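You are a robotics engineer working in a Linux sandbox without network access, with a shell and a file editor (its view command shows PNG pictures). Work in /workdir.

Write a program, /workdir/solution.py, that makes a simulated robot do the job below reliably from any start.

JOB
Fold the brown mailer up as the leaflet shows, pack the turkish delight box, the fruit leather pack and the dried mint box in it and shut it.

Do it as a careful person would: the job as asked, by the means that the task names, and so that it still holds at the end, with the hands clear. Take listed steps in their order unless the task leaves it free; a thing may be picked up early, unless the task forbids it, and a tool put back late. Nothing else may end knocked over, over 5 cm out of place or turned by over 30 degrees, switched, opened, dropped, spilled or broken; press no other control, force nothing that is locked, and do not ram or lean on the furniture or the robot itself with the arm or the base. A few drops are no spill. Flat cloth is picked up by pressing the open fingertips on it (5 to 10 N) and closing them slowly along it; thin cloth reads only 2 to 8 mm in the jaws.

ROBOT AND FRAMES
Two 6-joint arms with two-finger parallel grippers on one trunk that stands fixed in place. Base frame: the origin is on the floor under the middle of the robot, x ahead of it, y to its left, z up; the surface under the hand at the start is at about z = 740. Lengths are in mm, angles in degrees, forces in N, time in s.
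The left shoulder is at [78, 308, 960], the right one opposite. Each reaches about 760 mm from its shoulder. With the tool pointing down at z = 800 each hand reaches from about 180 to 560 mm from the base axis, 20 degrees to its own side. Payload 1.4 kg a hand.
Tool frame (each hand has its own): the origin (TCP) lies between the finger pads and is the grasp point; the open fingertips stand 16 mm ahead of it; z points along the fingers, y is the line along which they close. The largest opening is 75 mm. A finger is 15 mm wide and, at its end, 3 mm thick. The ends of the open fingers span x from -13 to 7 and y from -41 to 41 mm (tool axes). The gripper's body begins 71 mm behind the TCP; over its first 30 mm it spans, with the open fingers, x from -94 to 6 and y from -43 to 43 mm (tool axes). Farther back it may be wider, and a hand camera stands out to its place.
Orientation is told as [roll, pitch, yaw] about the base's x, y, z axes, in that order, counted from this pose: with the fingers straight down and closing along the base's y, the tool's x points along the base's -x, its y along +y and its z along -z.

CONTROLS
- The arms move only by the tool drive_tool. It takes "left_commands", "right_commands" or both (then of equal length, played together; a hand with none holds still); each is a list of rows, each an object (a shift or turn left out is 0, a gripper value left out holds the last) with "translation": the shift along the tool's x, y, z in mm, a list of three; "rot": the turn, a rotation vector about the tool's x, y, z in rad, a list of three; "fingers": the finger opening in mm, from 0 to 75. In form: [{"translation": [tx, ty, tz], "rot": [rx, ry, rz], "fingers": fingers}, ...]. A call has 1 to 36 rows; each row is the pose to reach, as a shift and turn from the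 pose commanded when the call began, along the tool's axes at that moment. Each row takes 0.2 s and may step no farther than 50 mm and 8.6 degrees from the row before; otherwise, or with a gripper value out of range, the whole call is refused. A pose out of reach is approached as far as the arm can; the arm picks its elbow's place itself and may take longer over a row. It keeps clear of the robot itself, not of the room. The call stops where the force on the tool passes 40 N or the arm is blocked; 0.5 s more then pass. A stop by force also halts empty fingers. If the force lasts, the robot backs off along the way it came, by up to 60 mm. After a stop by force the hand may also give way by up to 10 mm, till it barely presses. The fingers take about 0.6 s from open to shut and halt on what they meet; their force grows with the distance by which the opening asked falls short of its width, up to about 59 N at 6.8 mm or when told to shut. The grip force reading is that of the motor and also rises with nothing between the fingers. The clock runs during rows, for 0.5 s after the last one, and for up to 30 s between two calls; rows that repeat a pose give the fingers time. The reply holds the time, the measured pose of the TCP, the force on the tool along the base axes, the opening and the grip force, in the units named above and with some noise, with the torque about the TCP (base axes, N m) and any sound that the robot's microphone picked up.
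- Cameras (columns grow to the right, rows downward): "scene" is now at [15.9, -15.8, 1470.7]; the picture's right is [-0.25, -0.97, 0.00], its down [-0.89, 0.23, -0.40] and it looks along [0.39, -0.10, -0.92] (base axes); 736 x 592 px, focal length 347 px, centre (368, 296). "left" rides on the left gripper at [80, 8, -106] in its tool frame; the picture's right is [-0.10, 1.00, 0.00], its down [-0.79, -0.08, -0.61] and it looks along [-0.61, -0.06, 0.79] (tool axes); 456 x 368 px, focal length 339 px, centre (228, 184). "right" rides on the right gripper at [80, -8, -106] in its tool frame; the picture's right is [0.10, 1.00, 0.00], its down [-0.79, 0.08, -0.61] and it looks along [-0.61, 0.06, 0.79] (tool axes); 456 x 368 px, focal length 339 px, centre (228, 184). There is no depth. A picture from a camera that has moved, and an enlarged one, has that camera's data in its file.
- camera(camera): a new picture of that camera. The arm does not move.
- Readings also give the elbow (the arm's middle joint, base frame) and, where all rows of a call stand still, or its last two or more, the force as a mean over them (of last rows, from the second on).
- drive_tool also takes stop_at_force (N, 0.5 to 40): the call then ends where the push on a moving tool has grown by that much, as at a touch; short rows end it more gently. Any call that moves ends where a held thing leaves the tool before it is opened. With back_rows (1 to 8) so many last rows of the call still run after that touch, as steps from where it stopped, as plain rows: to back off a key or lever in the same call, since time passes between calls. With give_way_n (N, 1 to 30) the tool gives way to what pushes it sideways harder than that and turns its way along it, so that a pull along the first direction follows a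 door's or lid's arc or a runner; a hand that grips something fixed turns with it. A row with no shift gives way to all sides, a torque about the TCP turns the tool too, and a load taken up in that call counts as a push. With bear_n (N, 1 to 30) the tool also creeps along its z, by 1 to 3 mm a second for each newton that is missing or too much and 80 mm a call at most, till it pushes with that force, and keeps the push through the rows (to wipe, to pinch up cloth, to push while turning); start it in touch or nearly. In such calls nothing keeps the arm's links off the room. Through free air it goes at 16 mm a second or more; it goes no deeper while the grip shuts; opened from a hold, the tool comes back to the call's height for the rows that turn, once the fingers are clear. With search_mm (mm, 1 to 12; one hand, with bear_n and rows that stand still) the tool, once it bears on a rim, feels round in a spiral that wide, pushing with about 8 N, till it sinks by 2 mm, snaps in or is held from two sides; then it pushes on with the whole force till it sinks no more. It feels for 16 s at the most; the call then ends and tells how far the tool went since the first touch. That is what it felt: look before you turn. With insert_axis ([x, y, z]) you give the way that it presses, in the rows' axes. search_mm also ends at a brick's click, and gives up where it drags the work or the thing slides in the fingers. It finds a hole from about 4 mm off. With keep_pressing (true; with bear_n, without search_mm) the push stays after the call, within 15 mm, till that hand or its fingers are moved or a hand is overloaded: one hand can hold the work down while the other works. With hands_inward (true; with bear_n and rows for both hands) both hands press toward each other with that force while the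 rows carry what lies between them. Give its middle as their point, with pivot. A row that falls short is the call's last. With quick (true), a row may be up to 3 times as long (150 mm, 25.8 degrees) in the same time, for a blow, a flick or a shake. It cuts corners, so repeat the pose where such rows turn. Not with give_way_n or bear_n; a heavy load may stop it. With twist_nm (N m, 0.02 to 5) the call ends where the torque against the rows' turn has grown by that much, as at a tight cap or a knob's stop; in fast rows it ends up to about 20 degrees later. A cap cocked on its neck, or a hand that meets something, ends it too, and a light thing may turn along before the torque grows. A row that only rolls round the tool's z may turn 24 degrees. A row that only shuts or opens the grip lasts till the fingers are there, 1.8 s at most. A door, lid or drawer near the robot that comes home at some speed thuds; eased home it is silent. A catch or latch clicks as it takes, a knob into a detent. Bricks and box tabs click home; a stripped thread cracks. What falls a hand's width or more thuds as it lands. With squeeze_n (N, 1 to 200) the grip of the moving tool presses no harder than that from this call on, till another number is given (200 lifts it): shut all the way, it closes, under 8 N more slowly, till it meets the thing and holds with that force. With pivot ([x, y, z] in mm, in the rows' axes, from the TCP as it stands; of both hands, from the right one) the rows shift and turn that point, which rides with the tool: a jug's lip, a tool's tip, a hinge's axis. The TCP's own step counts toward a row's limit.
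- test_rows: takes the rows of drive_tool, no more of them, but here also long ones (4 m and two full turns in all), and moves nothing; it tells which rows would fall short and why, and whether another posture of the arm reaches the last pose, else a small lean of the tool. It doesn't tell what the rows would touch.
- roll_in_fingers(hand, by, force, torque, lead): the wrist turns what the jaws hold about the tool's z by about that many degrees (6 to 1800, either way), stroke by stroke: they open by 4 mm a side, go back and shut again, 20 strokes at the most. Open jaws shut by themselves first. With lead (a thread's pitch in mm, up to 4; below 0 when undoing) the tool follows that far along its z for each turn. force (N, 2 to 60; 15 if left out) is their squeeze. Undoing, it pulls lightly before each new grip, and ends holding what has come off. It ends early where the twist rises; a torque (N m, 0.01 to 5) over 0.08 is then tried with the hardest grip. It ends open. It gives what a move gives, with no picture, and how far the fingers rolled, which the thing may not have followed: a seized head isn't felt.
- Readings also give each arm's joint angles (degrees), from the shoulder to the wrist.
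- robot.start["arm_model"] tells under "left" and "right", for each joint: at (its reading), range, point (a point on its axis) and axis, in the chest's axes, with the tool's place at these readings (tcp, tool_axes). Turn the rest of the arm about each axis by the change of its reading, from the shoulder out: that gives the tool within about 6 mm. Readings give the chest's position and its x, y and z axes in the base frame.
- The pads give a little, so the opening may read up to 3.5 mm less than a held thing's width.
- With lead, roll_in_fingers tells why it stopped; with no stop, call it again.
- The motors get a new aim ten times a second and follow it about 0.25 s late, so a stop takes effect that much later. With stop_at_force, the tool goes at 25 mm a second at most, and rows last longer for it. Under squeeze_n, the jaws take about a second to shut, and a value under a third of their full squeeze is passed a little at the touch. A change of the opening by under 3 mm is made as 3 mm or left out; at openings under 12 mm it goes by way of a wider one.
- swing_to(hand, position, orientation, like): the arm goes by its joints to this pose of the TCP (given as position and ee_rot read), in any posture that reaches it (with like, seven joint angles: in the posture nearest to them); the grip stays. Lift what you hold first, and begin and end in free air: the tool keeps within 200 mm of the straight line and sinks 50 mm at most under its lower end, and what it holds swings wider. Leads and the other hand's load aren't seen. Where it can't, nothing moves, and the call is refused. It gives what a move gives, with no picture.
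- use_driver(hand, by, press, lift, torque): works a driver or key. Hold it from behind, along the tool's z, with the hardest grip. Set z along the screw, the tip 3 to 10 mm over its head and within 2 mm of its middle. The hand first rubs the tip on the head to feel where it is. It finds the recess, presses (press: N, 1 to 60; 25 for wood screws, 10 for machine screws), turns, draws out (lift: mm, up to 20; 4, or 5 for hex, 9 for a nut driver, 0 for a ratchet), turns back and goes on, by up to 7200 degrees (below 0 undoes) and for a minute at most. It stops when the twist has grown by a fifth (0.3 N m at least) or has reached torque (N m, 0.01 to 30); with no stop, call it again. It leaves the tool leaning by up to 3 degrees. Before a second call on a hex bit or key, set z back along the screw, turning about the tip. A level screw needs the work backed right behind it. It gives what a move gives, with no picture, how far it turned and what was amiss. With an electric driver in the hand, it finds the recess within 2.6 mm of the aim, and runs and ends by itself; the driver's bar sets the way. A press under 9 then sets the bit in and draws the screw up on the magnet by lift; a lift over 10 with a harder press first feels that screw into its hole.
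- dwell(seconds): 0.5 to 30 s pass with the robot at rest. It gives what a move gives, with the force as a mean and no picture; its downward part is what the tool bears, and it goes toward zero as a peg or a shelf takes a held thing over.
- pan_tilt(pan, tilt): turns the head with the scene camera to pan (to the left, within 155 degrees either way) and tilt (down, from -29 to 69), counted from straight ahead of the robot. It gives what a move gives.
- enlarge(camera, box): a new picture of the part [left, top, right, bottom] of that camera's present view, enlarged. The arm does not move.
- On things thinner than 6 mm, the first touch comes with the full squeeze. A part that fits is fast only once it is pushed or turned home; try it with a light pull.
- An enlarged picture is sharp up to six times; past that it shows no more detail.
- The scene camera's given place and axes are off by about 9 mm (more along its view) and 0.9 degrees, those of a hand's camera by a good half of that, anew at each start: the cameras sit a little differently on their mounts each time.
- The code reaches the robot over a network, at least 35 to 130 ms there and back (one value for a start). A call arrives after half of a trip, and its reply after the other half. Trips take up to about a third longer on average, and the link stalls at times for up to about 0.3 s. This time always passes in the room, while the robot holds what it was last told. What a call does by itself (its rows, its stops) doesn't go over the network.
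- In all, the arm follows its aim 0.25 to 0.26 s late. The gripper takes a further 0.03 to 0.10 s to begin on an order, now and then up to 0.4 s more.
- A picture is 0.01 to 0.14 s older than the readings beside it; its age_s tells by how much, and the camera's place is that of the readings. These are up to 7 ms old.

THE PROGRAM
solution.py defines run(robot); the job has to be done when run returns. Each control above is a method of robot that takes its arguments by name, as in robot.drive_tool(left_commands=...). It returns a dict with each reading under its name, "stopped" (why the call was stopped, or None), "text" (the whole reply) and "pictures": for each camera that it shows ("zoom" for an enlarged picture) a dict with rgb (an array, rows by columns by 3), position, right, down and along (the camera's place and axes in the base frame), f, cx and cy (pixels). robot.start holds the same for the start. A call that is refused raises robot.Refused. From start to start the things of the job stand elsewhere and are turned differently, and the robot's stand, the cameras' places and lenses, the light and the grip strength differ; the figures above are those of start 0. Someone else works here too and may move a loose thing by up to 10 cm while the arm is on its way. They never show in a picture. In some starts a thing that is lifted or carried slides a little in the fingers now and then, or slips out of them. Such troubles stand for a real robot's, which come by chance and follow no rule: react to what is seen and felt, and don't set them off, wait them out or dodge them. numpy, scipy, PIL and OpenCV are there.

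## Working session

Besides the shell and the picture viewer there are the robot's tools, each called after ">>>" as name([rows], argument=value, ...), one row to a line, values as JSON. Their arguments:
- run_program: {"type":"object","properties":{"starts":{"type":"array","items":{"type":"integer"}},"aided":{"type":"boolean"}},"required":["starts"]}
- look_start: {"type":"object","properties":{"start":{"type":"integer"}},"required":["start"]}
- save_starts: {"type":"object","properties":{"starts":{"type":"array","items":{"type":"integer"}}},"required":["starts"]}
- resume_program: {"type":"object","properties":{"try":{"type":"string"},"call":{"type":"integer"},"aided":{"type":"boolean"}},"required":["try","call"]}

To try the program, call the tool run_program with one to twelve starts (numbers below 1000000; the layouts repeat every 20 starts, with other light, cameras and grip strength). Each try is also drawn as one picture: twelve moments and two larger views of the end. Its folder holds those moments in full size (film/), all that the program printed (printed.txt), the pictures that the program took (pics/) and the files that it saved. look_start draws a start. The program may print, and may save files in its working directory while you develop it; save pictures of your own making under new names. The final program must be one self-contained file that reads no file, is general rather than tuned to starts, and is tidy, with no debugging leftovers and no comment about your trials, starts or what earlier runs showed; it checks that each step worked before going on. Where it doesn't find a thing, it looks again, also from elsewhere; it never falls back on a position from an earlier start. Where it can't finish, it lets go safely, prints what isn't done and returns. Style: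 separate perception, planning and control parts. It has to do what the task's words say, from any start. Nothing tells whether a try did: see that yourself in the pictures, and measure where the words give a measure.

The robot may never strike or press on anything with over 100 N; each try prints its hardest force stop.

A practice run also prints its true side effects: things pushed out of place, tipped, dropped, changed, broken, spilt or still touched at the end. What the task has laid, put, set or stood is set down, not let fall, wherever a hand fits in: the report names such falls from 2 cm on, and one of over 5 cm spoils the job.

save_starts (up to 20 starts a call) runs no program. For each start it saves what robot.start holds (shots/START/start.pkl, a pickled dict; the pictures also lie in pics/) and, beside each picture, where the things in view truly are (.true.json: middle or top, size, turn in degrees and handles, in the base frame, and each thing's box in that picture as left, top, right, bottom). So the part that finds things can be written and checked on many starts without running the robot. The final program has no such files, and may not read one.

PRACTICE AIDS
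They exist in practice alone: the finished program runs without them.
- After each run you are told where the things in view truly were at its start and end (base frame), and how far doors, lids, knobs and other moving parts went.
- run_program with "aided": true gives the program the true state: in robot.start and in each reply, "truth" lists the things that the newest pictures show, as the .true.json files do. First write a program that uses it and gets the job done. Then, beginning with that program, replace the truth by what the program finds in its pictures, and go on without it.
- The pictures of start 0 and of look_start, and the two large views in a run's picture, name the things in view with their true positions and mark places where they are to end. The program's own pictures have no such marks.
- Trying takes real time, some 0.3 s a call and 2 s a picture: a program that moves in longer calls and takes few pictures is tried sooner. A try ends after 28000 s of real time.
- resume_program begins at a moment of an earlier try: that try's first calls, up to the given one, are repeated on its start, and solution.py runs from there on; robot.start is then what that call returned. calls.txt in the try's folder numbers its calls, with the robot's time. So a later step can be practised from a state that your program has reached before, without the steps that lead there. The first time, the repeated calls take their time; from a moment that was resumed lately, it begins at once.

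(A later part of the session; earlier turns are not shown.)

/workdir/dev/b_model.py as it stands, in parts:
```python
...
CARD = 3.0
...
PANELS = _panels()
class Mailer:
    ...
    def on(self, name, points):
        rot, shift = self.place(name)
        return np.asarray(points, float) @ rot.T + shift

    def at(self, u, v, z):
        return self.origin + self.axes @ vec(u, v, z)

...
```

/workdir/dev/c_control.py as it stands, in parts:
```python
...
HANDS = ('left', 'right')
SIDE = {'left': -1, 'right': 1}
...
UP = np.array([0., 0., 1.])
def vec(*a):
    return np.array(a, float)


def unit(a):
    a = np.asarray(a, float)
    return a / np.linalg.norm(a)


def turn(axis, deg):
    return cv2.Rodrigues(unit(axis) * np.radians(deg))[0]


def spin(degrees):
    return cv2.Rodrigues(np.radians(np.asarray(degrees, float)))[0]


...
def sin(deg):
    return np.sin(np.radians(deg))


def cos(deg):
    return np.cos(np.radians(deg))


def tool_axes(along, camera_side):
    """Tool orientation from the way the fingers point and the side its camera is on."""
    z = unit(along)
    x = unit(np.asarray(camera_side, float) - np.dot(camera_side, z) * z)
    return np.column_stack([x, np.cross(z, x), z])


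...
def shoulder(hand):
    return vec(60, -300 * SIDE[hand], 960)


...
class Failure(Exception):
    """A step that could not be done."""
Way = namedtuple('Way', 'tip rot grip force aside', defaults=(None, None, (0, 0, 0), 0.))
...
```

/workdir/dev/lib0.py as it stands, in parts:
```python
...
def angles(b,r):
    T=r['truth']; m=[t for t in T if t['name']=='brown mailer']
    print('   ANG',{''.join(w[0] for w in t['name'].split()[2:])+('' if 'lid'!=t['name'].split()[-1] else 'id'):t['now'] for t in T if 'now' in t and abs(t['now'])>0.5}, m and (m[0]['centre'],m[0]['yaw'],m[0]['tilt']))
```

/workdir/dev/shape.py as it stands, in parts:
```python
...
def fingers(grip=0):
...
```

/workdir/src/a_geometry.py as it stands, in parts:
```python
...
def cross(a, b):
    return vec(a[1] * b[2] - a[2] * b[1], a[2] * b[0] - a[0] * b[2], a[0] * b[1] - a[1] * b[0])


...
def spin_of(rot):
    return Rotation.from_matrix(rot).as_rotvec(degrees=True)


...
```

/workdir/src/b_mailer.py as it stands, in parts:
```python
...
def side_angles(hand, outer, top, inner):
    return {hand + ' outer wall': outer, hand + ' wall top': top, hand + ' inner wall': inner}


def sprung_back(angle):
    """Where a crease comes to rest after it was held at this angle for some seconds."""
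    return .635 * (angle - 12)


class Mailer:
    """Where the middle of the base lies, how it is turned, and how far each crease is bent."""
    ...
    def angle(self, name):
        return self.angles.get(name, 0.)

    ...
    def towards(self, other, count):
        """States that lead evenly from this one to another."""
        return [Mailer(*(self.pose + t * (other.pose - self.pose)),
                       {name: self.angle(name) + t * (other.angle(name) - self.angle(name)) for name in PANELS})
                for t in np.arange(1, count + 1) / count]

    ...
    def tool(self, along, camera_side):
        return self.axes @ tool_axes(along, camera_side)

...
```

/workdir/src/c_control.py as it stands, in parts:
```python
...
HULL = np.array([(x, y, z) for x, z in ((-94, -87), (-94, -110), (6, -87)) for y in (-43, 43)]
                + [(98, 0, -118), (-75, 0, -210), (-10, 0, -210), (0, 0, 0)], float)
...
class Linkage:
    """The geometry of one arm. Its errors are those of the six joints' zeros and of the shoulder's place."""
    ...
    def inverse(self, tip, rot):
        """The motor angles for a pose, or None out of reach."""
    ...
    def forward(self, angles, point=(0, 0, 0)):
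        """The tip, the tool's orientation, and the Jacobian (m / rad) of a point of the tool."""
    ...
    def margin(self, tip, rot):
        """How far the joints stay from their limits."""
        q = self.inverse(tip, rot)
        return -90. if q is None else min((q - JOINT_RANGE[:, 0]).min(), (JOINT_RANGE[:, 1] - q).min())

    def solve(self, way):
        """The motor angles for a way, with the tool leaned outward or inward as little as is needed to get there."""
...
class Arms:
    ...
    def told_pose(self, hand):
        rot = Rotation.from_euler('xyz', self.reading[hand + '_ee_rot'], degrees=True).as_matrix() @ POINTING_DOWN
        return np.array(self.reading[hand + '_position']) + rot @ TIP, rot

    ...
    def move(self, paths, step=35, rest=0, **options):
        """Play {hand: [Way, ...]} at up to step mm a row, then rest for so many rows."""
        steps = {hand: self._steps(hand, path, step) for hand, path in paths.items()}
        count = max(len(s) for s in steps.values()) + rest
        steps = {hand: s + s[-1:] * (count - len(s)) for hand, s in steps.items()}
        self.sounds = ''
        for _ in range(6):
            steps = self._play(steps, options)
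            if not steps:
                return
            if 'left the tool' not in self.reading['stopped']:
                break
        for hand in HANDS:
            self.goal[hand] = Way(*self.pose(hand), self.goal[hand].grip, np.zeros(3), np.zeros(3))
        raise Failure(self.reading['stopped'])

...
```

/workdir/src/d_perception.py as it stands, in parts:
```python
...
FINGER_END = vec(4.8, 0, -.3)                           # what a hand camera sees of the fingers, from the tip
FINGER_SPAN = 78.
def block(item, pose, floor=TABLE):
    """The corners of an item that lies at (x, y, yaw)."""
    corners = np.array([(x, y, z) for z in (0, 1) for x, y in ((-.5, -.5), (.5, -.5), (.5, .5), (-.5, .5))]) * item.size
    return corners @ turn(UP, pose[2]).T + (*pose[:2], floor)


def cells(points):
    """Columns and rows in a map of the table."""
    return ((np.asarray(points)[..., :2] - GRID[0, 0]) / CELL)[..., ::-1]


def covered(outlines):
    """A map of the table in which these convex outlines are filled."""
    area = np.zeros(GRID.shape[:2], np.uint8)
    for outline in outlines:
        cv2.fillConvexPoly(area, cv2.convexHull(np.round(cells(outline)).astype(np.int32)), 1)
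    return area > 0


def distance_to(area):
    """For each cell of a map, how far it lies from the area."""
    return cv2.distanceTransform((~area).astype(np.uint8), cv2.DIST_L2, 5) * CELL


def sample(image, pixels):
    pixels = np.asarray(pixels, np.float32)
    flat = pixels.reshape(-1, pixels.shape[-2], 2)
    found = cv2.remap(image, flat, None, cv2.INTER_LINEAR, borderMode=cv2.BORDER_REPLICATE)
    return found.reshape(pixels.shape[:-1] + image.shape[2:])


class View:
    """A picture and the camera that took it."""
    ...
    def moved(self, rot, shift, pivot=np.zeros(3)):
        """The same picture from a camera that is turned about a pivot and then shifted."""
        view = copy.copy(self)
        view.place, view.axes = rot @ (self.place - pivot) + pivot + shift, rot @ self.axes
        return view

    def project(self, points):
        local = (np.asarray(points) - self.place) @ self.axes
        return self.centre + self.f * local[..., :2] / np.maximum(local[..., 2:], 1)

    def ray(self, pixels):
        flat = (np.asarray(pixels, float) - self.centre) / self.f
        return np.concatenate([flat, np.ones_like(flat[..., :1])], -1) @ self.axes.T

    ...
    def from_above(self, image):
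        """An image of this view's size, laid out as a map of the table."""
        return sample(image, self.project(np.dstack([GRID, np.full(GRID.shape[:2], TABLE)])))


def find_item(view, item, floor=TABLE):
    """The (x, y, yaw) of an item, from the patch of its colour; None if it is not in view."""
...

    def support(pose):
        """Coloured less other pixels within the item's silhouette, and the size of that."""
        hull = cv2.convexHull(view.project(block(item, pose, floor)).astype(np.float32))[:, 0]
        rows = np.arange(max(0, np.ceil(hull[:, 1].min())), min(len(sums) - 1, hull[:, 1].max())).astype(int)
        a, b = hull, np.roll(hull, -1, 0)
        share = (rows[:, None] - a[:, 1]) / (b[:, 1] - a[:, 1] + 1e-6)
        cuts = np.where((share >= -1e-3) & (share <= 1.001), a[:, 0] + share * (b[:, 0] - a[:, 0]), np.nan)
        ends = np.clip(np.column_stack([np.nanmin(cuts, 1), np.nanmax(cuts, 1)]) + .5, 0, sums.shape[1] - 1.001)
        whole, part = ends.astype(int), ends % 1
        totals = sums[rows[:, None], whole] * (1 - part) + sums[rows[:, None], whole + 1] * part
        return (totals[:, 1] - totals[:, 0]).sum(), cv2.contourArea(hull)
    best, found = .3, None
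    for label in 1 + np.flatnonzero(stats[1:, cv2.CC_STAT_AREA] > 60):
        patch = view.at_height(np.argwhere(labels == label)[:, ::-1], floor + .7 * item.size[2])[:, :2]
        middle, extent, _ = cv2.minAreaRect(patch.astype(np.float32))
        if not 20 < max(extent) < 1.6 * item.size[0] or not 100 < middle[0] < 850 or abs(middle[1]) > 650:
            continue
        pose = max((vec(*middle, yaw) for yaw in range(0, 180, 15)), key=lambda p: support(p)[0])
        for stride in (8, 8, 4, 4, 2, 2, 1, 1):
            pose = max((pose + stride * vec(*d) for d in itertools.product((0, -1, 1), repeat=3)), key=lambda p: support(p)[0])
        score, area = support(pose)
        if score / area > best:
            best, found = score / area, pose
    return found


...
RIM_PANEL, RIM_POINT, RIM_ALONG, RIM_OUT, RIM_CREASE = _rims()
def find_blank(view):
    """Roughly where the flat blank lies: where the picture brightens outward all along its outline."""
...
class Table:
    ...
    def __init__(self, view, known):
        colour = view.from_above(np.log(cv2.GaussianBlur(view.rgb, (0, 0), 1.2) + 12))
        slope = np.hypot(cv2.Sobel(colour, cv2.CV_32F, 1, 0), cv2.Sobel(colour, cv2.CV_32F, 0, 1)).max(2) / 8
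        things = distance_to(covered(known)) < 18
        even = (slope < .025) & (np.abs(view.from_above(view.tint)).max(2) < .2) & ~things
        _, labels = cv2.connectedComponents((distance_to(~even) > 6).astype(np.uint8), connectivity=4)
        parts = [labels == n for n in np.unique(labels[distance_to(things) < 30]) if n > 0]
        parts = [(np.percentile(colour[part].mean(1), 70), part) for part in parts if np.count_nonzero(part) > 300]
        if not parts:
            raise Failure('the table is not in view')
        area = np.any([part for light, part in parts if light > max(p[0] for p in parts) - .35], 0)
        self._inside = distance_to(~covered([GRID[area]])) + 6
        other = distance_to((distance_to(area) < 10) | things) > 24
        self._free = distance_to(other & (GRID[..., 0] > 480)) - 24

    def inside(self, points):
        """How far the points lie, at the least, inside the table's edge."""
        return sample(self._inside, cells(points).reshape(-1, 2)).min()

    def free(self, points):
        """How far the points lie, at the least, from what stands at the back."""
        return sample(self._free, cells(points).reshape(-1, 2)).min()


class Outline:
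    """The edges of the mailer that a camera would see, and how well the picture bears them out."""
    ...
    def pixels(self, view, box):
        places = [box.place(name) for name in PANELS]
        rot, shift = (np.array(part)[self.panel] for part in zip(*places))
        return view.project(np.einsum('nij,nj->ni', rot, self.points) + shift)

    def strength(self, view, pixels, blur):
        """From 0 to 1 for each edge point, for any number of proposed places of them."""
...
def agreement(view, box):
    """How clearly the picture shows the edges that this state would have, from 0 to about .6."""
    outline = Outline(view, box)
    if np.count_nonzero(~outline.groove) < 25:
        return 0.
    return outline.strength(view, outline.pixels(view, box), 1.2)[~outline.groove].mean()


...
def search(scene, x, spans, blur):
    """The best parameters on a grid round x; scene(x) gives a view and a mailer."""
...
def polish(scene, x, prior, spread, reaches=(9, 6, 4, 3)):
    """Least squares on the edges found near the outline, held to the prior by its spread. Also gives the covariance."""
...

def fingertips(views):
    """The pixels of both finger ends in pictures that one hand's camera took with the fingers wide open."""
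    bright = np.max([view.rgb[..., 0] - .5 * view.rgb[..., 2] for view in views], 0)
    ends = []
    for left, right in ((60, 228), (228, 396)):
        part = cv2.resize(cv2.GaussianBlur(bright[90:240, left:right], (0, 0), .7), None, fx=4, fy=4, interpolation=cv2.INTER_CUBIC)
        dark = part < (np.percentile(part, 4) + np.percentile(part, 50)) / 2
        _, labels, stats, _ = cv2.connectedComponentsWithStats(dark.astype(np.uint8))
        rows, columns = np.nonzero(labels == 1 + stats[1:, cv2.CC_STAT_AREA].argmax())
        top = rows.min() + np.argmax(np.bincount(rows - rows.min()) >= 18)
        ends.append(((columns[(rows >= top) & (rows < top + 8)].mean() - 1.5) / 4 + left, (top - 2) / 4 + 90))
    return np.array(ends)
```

View /workdir/tmp/a.png

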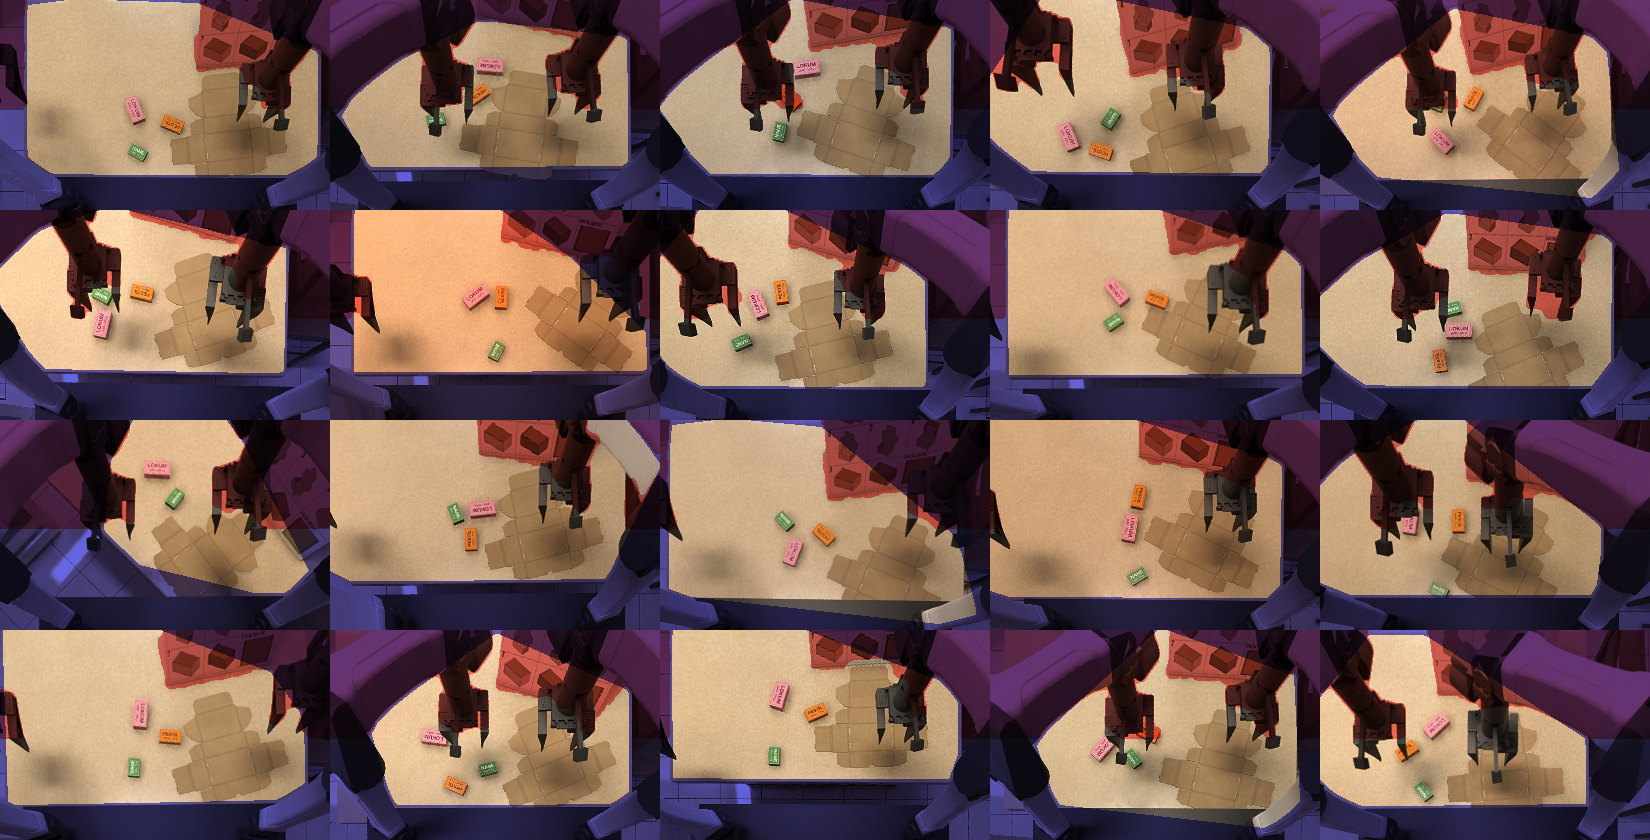

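```bash
cd /workdir; python3 - <<'E'
p='src/d_perception.py'; s=open(p).read()
s=s.replace('''        even = (slope < .025) & (np.abs(view.from_above(view.tint)).max(2) < .2) & ~things
''','''        tint = view.from_above(view.tint)
        even = (slope < .025) & (np.abs(tint).max(2) < .2) & ~things
''')
s=s.replace('''for part in parts if np.count_nonzero(part) > 300]''','''for part in parts
                 if np.count_nonzero(part) > 300 and np.abs(np.median(tint[part], 0)).max() < .07]''')
s+='''

def locate_camera(view, box, span):
    """Where a camera truly is, from its picture of the flat blank: the view, and the covariance of its turn and shift."""
    def scene(x):
        return view.moved(spin(view.axes @ x[:3]), x[3:], view.place), box
    x = search(scene, np.zeros(6), (1.4 * span, 1.4 * span, span, 0, 0, 0), 3)
    x, covariance = polish(scene, x, np.zeros(6), (4, 4, 4, 20, 20, 20), (14, 10, 7, 5, 4, 3))
    return scene(x)[0], covariance


def follow(view, box, panels, span):
    """The state of the mailer near the expected one. The named panels may be bent otherwise by so many degrees."""
    names = [name for name in PANELS if name in panels]

    def scene(x):
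        return view, box.put(x[:3]).bent(dict(zip(names, x[3:])))
    prior = vec(*box.pose, *[box.angle(name) for name in names])
    x = search(scene, prior, (span, span, span / 3.5, *np.zeros(len(names))), 3 if span < 40 else 5)
    for i, name in enumerate(names, 3):
        states = [x + change * np.eye(len(x))[i] for change in np.arange(-panels[name], panels[name] + 1, 3)]
        x = max(states, key=lambda state: support(*scene(state)) - abs(state[i] - prior[i]) / panels[name])
    return scene(polish(scene, x, prior, (span, span, span / 3, *[panels[name] / 2 for name in names]))[0])[1]


def support(view, box):
    """How many more of this state's edge points the picture shows than chance would give."""
    outline = Outline(view, box)
    return (outline.strength(view, outline.pixels(view, box), 1.6) - .2).sum() if len(outline.points) else 0.


class Eyes:
    """The three cameras, put right by what they show of the flat blank and of the fingers."""

    def __init__(self, robot, arms):
        self.robot, self.arms = robot, arms
        self.head_turn, self.head_shift = np.zeros(3), np.zeros(3)
        self.mount_turn = {hand: np.zeros(3) for hand in HANDS}
        self.backdrop = {hand: 0. for hand in HANDS}
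        self.sightings = {hand: [] for hand in HANDS}
        self.mount = {}
        for hand in HANDS:
            if hand in robot.start['pictures'] and arms.width(hand) > 72:
                self._note_fingers(hand, View(robot.start['pictures'][hand]))
        self.head = self.turn_head(0)

    def turn_head(self, pan, tilt=66):
        self.robot.pan_tilt(pan=pan, tilt=tilt)
        self.head = self._from_head(self.robot.camera(camera='scene')['pictures']['scene'])
        return self.head

    def _from_head(self, picture):
        view = View(picture)
        return view.moved(spin(self.head_turn), self.head_shift, view.place)

    def close_up(self, middle, reach):
        """An enlarged picture of what lies within reach of a place."""
        half = reach * self.head.f / np.linalg.norm(middle - self.head.place) * vec(1, .8)
        size = vec(*self.head.light.shape[::-1])
        centre = np.clip(self.head.project(middle), half, size - half)
        box = np.round([*(centre - half), *(centre + half)]).astype(int).tolist()
        return self._from_head(self.robot.enlarge(camera='scene', box=box)['pictures']['zoom'])

    def blank(self):
        """Find the flat blank anywhere on the table."""
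        for pan, tilt in ((0, 66), (-30, 62), (30, 62), (0, 50)):
            box = find_blank(self.turn_head(pan, tilt))
            view = self.close_up(box.at(0, 85, 0), 330)
            box = follow(view, box, {}, 12)
            if agreement(view, box) > .22:
                break
        else:
            raise Failure('the flat mailer is not in view')
        if tilt != 66:
            self.turn_head(0)
        return box

    def level_head(self, box):
        """Correct the head camera's tilt and height by the flat blank, whose size is known."""
        view = self.close_up(box.at(0, 85, 0), 300)

        def scene(x):
            return view.moved(spin((x[3], x[4], 0)), x[5] * UP, view.place), box.put(x[:3])
        prior = vec(*box.pose, 0, 0, 0)
        x = polish(scene, search(scene, prior, (15, 15, 4, 0, 0, 0), 3), prior, (50, 50, 10, .9, .9, 12), (12, 9, 6, 4, 3, 3))[0]
        if agreement(*scene(x)) < .25:
            raise Failure('the flat mailer is not seen clearly')
        self.head_turn, self.head_shift = self.head_turn + (x[3], x[4], 0), self.head_shift + x[5] * UP
        self.head = self.head.moved(spin((x[3], x[4], 0)), x[5] * UP, self.head.place)
        return scene(x)[1]

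    def mailer(self, box, panels):
        """The mailer as it is now, given how it is expected."""
        standing = box.angle('back wall') > 45
        for span in (20, 110):
            view = self.close_up(box.at(0, 10, 90) if standing else box.at(0, 70, 0), (230 if standing else 280) + span)
            found = follow(view, box, panels, span)
            if agreement(view, found) > .22:
                return found
        raise Failure('the mailer is not seen clearly')

    def item(self, item):
        """Find an item on the table with the head camera."""
        for pan, tilt in ((0, 66), (35, 60), (-35, 60), (0, 45)):
            pose = find_item(self.turn_head(pan, tilt), item)
            if pose is not None:
                break
        if tilt != 66:
            self.turn_head(0)
        if pose is None:
            raise Failure('the %s is not in view' % item.name)
        return pose

    def _note_fingers(self, hand, view):
        """Learn from the open fingers in a hand camera's picture how the camera sits on the hand."""
        self.backdrop[hand] = np.maximum(self.backdrop[hand], view.rgb[..., 0] - .5 * view.rgb[..., 2])
        tip, rot = self.arms.told_pose(hand)
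        view = view.moved(rot.T, -tip, tip)
        rays = view.ray(fingertips(self.backdrop[hand]))
        depths = np.linalg.lstsq(np.column_stack([-rays[0], rays[1]]), vec(0, FINGER_SPAN, 0), rcond=None)[0]
        off = FINGER_END - view.place - depths @ rays / 2
        self.mount[hand] = view.place - FINGER_END + (off if np.linalg.norm(off) < 18 else 0), view.axes

    def _hand_camera(self, hand, linkage, mount_turn, joints):
        tip, rot, _ = linkage.forward(joints)
        place, axes = self.mount[hand]
        return tip + rot @ (FINGER_END + spin(mount_turn) @ place), rot @ spin(mount_turn) @ axes

    def from_hand(self, hand):
        """A picture from a hand whose fingers are wide open."""
        view = View(self.robot.camera(camera=hand)['pictures'][hand])
        self._note_fingers(hand, view)
        view.place, view.axes = self._hand_camera(hand, self.arms.linkage[hand], self.mount_turn[hand], self.arms.joints(hand))
        return view

    def sight_blank(self, hand, box):
        """Add a sighting of the flat blank, and return the errors of the arm that explain all sightings best."""
        view, covariance = locate_camera(self.from_hand(hand), box, 8 if len(self.sightings[hand]) < 3 else 4)
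        if agreement(view, box) > .26:
            weight = np.linalg.inv(np.linalg.cholesky(covariance + np.diag(np.repeat([.2, .9], 3) ** 2)))
            self.sightings[hand].append((self.arms.joints(hand), view.place, view.axes, weight))

        def misfit(x):
            parts, linkage = [x / np.repeat([3, 14, .4], [6, 3, 3]) / 2], Linkage(hand, x[:9])
            for joints, place, axes, weight in self.sightings[hand]:
                model_place, model_axes = self._hand_camera(hand, linkage, x[9:], joints)
                parts.append(weight @ np.r_[spin_of(axes.T @ model_axes), model_place - place] / 2)
            return np.concatenate(parts)
        x = least_squares(misfit, np.zeros(12), loss='soft_l1').x
        self.mount_turn[hand] = x[9:]
        return x[:9]
'''
s=s.replace('''def fingertips(views):
    """The pixels of both finger ends in pictures that one hand's camera took with the fingers wide open."""
    bright = np.max([view.rgb[..., 0] - .5 * view.rgb[..., 2] for view in views], 0)
''','''def fingertips(bright):
    """The pixels of both finger ends, in a hand camera's picture in which all but the open fingers is bright."""
''')
s=s.replace("    def support(pose):\n        \"\"\"Coloured","    def overlap(pose):\n        \"\"\"Coloured").replace("key=lambda p: support(p)[0]","key=lambda p: overlap(p)[0]").replace("score, area = support(pose)","score, area = overlap(pose)")
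open(p,'w').write(s)
p='src/c_control.py'; s=open(p).read()
s=s.replace('''                break
        for hand in HANDS:''','''                break
            options = {}
        for hand in HANDS:''')
open(p,'w').write(s)
E
cat > src/e_planning.py <<'E'


# ================================================================== planning

TRUNK = 150.                                            # the robot's own front
PARKED = vec(-15, -20, 95, 70, 90, 0)                   # joint angles that leave the head camera a free view


class Grasp(namedtuple('Grasp', 'hand panel point slant flip')):
    """A pinch on a panel: the point, the slant from square to the crease, and the side that the hand's camera is on."""

    def way(self, box, grip=0, down=0., back=0.):
        along = turn(UP, self.slant) @ -PANELS[self.panel].out
        rot = box.place(self.panel)[0] @ tool_axes(along, self.flip * cross(UP, along))
        return Way(box.on(self.panel, (*self.point, 0)) - back * rot[:, 2], rot, grip, -down * UP)

    def outward(self, box):
        return box.place(self.panel)[0] @ PANELS[self.panel].out


def grasp_for(hand, purpose):
    panel, (u, v), slant, flip = {
        'front wall': ('front wall', (55, -107), 20, -1),
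        'anchor': ('front wall', (48, -100), 40, -1),
        'front ear': (hand + ' front ear', (122, -97), -80, 1),
        'back ear': (hand + ' back ear', (120, 85), -17, 1),
        'low back wall': (hand + ' back ear', (122, 92), 9, 1),
        'high back wall': (hand + ' back ear', (122, 92), 45, 1),
        'side': (hand + ' inner wall', (205, 0), -15, 1),
        'wing': (hand + ' lid wing', (118, 188), 45, 1),
        'flap': ('tuck flap', (30, 270), -38, 1)}[purpose]
    s = SIDE[hand]
    return Grasp(hand, panel, (s * u, v), s * slant, s * flip)


def parked(linkage):
    return Way(*linkage.forward(PARKED)[:2], 75)


def upright(box, hand, out=0., back=0.):
    """The tool closing along u, leaned toward its own side and toward the robot."""
    return box.tool(cos(back) * vec(-SIDE[hand] * sin(out), 0, -cos(out)) + vec(0, sin(back), 0), (0, -1, 0))


def stand_by(box, hand):
    return box.way((SIDE[hand] * 235, -20, 170), upright(box, hand, 35))


def hull(way):
    return way.tip + HULL @ way.rot.T


def lever_way(box, hand, place, finger, rock, grip, force=(0, 0, 0), both=False):
    """The open hand astride the front wall, rocked toward the lid, with its outer (1) or inner (-1) finger at a place."""
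    rot = box.axes @ turn((-1, 0, 0), rock) @ tool_axes(-UP, (SIDE[hand], 0, 0))
    point = vec(0, 37 * finger * np.sign(-rot[:, 1] @ box.axes[:, 1]), 0)
    return Way(box.at(*place) - rot @ point, rot, grip, box.axes @ vec(*force), point * (not both))


def scoop_ways(grasp, box, bent, depth, gap, clear):
    """To get one finger under an edge that stands off the table, and close on the panel while bending it up.

    Gives the ways to come near, to enter and to close, and the grasp that results."""
    end, out = grasp.way(bent, down=4), grasp.outward(bent)
    normal, along = bent.place(grasp.panel)[0][:, 2], end.rot[:, 2]
    under = box.on(grasp.panel, vec(*grasp.point, 0) + depth * PANELS[grasp.panel].out) - depth * out - (CARD / 2 + clear) * normal
    short = max(0, (TABLE + 3 - under[2]) / out[2])
    under, end = under + short * out, end._replace(tip=end.tip + short * out)
    touch = under + (clear + 4) * normal

    def way(finger, grip, force=(0, 0, 0)):
        return Way(finger + normal * grip / 2, end.rot, grip, force)
    return ([way(under - 80 * along, gap), way(under - 28 * along, gap)],
            [way(under - 14 * along, gap), way(under, gap, 2 * along * (short > 0))],
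            [way(touch, gap - 2 * clear - 8), way(touch + .1 * (end.tip - touch), 10), way(touch + .3 * (end.tip - touch), 0), end],
            grasp._replace(point=tuple(vec(*grasp.point) + short * PANELS[grasp.panel].out[:2])))


def side_bent(box, hand, outer, inner):
    """The side when it is led by its inner wall: the middle one of its three creases gives little."""
    return box.bent(side_angles(hand, outer, 2 + .1 * inner, inner))


def inward(box, hand, angle):
    """The direction in which an outer wall rises at this angle."""
    return box.axes @ vec(-SIDE[hand] * sin(angle), 0, cos(angle))


def roll_ways(box, hand):
    """To stand a creased side up between the fingers and roll its inner wall down: ways to come near, raise, and squeeze."""
    s, rest = SIDE[hand], box.angle(hand + ' outer wall')

    def way(finger, lean, back, grip, push=0.):
        rot = box.tool(-cos(back) * vec(s * cos(lean), 0, sin(lean)) + vec(0, sin(back), 0), (0, -1, 0))
        return Way(finger + grip / 2 * inward(box, hand, lean), rot, grip, push)

    def outer_finger(angle, height, lean, back, grip, push=0., off=0.):
        finger = box.at(s * (93.4 + height * cos(angle)), 32, CARD / 2 + height * sin(angle)) - (CARD / 2 + off) * inward(box, hand, angle)
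        return way(finger, lean, back, grip, push * inward(box, hand, angle))

    def inner_finger(out, up, lean):
        finger = box.at(s * (93.4 + 72 * cos(rest) + out), 32, CARD / 2 + 72 * sin(rest) + up)
        return way(finger - 66 * inward(box, hand, lean), lean, 34, 66, np.zeros(3))
    raised = [outer_finger(a, 50, max(30, a - 25), 30 + 10 * (a - rest) / (90 - rest), 50, 1.5 * (a - rest) / 40)
              for a in np.linspace(rest + 12, 90, 6)]
    return ([inner_finger(30, 100, 50), inner_finger(25, 48, 50)],
            [inner_finger(-10, 42, 38), outer_finger(rest + 8, 50, 30, 30, 54, off=3), *raised],
            [outer_finger(90, 42, 78, 44, 45, 1), outer_finger(90, 32, 88, 50, 38, 1),
             outer_finger(90, 32, 90, 50, 10, 1), outer_finger(90, 32, 90, 50, 10, 1)._replace(grip=0)])


def wing_way(box, hand, out, front, rear, along=178, push=0.):
    """The fingers so far outside a wing's crease, and so far before and behind the lid."""
    s, rot = SIDE[hand], box.place('lid')[0]
    return Way(box.on('lid', (s * (81.7 + out), along, (front - rear) / 2)), rot @ tool_axes((-s * cos(35), -sin(35), 0), (0, 1, 0)),
               front + rear, -s * push * rot[:, 0])


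def corner_way(box, hand, lid, flap, wider=0., lift=0., squeezed=False):
    """The hand astride the corner of lid and flap, with the force that holds them at these angles."""
    s, reach, bent = SIDE[hand], 42, box.bent({'lid': lid, 'tuck flap': flap})
    lid_axes, flap_axes = bent.place('lid')[0], bent.place('tuck flap')[0]
    rear, front = bent.on('lid', (s * 5, 231.8 - reach, -CARD / 2)), bent.on('tuck flap', (s * 5, 231.8 + reach, -CARD / 2))
    across = unit(rear - front)
    if across[2] < -sin(10):
        across = cos(10) * box.axes[:, 1] - sin(10) * UP
    width = (rear - front) @ lid_axes[:, 2] / (across @ lid_axes[:, 2])
    down, out = cross(across, box.axes[:, 0]), s * box.axes[:, 0]
    lid_torque = 6 * (lid - max(box.angle('lid'), sprung_back(lid)))
    if squeezed:
        force = lid_torque / 110 * lid_axes[:, 2] - 4.5 * lid_axes[:, 1]
    else:
        press = 5 * (flap - max(box.angle('tuck flap'), sprung_back(flap))) / reach
        force = press * flap_axes[:, 2] - (press * (reach + 110 * cos(flap)) - lid_torque) / (110 * sin(flap)) * flap_axes[:, 1]
    return Way(front + width / 2 * across - lift * down, tool_axes(cos(25) * down - sin(25) * out, out), min(75, width + wider), force)


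def lid_way(box, hand, lid, back, grip, press=0., lift=0.):
    """The rear finger on the lid, with the tool leaned toward the robot."""
    s, bent = SIDE[hand], box.bent({'lid': lid})
    rot = turn(box.axes[:, 0], back) @ box.tool((-s * sin(25), 0, -cos(25)), (s, 0, 0))
    across = rot[:, 1] * np.sign(rot[:, 1] @ box.axes[:, 1])
    return Way(bent.on('lid', (s * 5, 190, -CARD / 2)) - grip / 2 * across + lift * UP, rot, grip, press * bent.place('lid')[0][:, 2])


def footprint(box):
    return [box.on(name, panel.outline) for name, panel in PANELS.items()]


def room_for(table, box):
    """How far the flat blank stays from what stands on the table."""
    return table.free(box.at(0, 0, 0) + RIM_POINT @ box.axes.T)


def work_places(table):
    """Where the mailer is to lie while its front wall, its sides and its lid are folded."""
    def best(poses, front):
        def merit(box):
            support = table.inside([box.at(u, front, 0) for u in (-70, 70)])
            return min(0, support - 15) + min(0, room_for(table, box) - 30)
        return max((Mailer(*pose) for pose in poses), key=merit)
    return best(FRONT_POSES, -130), best(SIDE_POSES, -57), Mailer(390, 0, -90)


FRONT_POSES = [(390, -40, -88)]
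SIDE_POSES = [(350, 0, -90)]


def busy_area(states):
    """For each cell of the table, how far it lies from where the blank and the hands that fold it will be."""
    swept = [state for a, b in zip(states, states[1:]) for state in a.towards(b, 8)]
    beside = [[box.at(u, v, 0) for u in (-270, 270) for v in (-150, 120)] for box in states[1:]]
    return distance_to(covered([outline for box in swept for outline in footprint(box)] + beside))


def reachable(linkage, table, way, margin=6):
    points = hull(way)
    return linkage.margin(way.tip, way.rot) > margin and points[:, 0].min() > TRUNK + 25 and table.free(points) > 5


def item_way(pose, lean, height=0., grip=75, down=0.):
    """The hand across an item, with its camera toward the item's yaw."""
    along = vec(cos(pose[2]), sin(pose[2]), 0)
    return Way(vec(*pose[:2], TABLE + height), tool_axes(sin(lean) * along - cos(lean) * UP, along), grip, -down * UP)


def item_grasp(linkage, table, pose):
    """The pose and the least lean with which an item can be taken, or None."""
    options = [(vec(*pose[:2], pose[2] + flip), lean) for flip in (0, 180) for lean in range(-28, 9, 4)]
    options = [(abs(lean) - .2 * min(30, linkage.margin(*item_way(turned, lean)[:2])), turned, lean) for turned, lean in options
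               if all(reachable(linkage, table, item_way(turned, lean, height)) for height in (0, 70))]
    return min(options, key=lambda option: option[0])[1:] if options else None


def resting_place(linkage, table, busy, others, item, lean):
    """A free place for an item out of the way of the folding, from which it is easy to take again."""
    s, options = SIDE[linkage.hand], []
    for x, y, yaw in itertools.product(range(240, 640, 20), range(200, 540, 20), (-60, -30, 0, 30, 90, 150, 180)):
        pose = vec(x, -s * y, -s * yaw)
        corners = block(item._replace(size=item.size + (20, 50, 0)), pose)
        room = min([table.inside(corners), table.free(corners) - 20] + [-inside(other[:4], np.vstack([corners, corners.mean(0)])).max() for other in others]
                   + [-inside(corners[:4], other).max() for other in others])
        if room > 10:
            clear = sample(busy, cells(corners)).min()
            options.append((min(clear, 35) - .03 * np.hypot(x - 400, y - 380) - .02 * abs(yaw - 90), pose))
    for _, pose in sorted(options, key=lambda option: -option[0]):
        if all(reachable(linkage, table, item_way(pose, lean, height), 10) for height in (0, 70)):
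            return pose
    raise Failure('there is no room to put the %s aside' % item.name)


def pressing(linkage, place, down=0., drag=np.zeros(3)):
    """The shut fingers on a place, leaned a little toward their own shoulder."""
    out = unit((place - linkage.shoulder) * (1, 1, 0))
    return Way(place, tool_axes(.15 * out - UP, -out), 0, drag - down * UP)


def drag_points(linkages, table, box, goal):
    """Where the hands press on the blank to slide it: both if they can, else the nearer one alone."""
    def lean(hand, place):
        way = pressing(linkages[hand], place)
        try:
            rot = linkages[hand].forward(linkages[hand].solve(way))[1]
        except Failure:
            return np.inf
        return np.linalg.norm(spin_of(rot.T @ way.rot))
    spots = [(u, 0, CARD) for u in (-190, -125, -50, 50, 125, 190)] + [(u, v, CARD) for u in (-60, 60) for v in (90, 180)]
    cost = {(hand, spot): max(lean(hand, state.at(*spot)) + 1000 * (table.inside(state.at(*spot)) < 25 or state.at(*spot)[0] < TRUNK + 90)
                              for state in [box] + box.towards(goal, 2)) for hand in HANDS for spot in spots}
    pairs = [(cost['left', a] + cost['right', b] + .05 * np.linalg.norm(vec(*a) + b - (0, 100, 0)), {'left': a, 'right': b})
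             for a in spots for b in spots if min((state.at(*a) - state.at(*b))[1] for state in (box, goal)) > 190]
    if pairs and min(pair[0] for pair in pairs) < 50:
        return min(pairs, key=lambda pair: pair[0])[1]
    hand = 'right' if box.origin[1] < 0 else 'left'
    return {hand: min(spots, key=lambda spot: cost[hand, spot] + .1 * np.hypot(spot[0], spot[1] - 60))}


def sighting_ways(linkage, table, box, count=9):
    """Poses from which a hand's camera sees the flat blank, as unlike in their joint angles as can be."""
    s, options = SIDE[linkage.hand], []
    for tilt, heading, roll in itertools.product((5, 25, 45, 62), range(0, 360, 30), range(0, 360, 30)):
        rot = tool_axes((sin(tilt) * cos(heading), sin(tilt) * sin(heading), -cos(tilt)), (cos(roll), sin(roll), 0))
        sight = rot @ vec(-.61, .06 * s, .79)
        for distance in (270, 330, 390) if sight[2] < -.7 else ():
            way = Way(box.at(s * 20, 40, 0) - distance * sight - rot @ vec(80, -8 * s, -122), rot, 75)
            points = hull(way)
            if points[:, 2].min() > TABLE + 60 and points[:, 0].min() > TRUNK + 45 and table.free(points) > 40 and reachable(linkage, table, way, 10):
                options.append((linkage.inverse(way.tip, rot) * (2, 2, 1.5, 1, 1, .5), way))
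                break
    if not options:
        raise Failure('the %s hand finds no place to look at the mailer from' % linkage.hand)
    chosen = [min(options, key=lambda option: np.linalg.norm(option[0] - np.mean([o[0] for o in options], 0)))]
    while len(chosen) < count:
        chosen.append(max(options, key=lambda option: min(np.linalg.norm(option[0] - c[0]) for c in chosen)))
    tour = [chosen.pop(0)]
    while chosen:
        tour.append(chosen.pop(int(np.argmin([np.linalg.norm(c[0] - tour[-1][0]) for c in chosen]))))
    return [way for _, way in tour]
E
```

```text
(no output)
```

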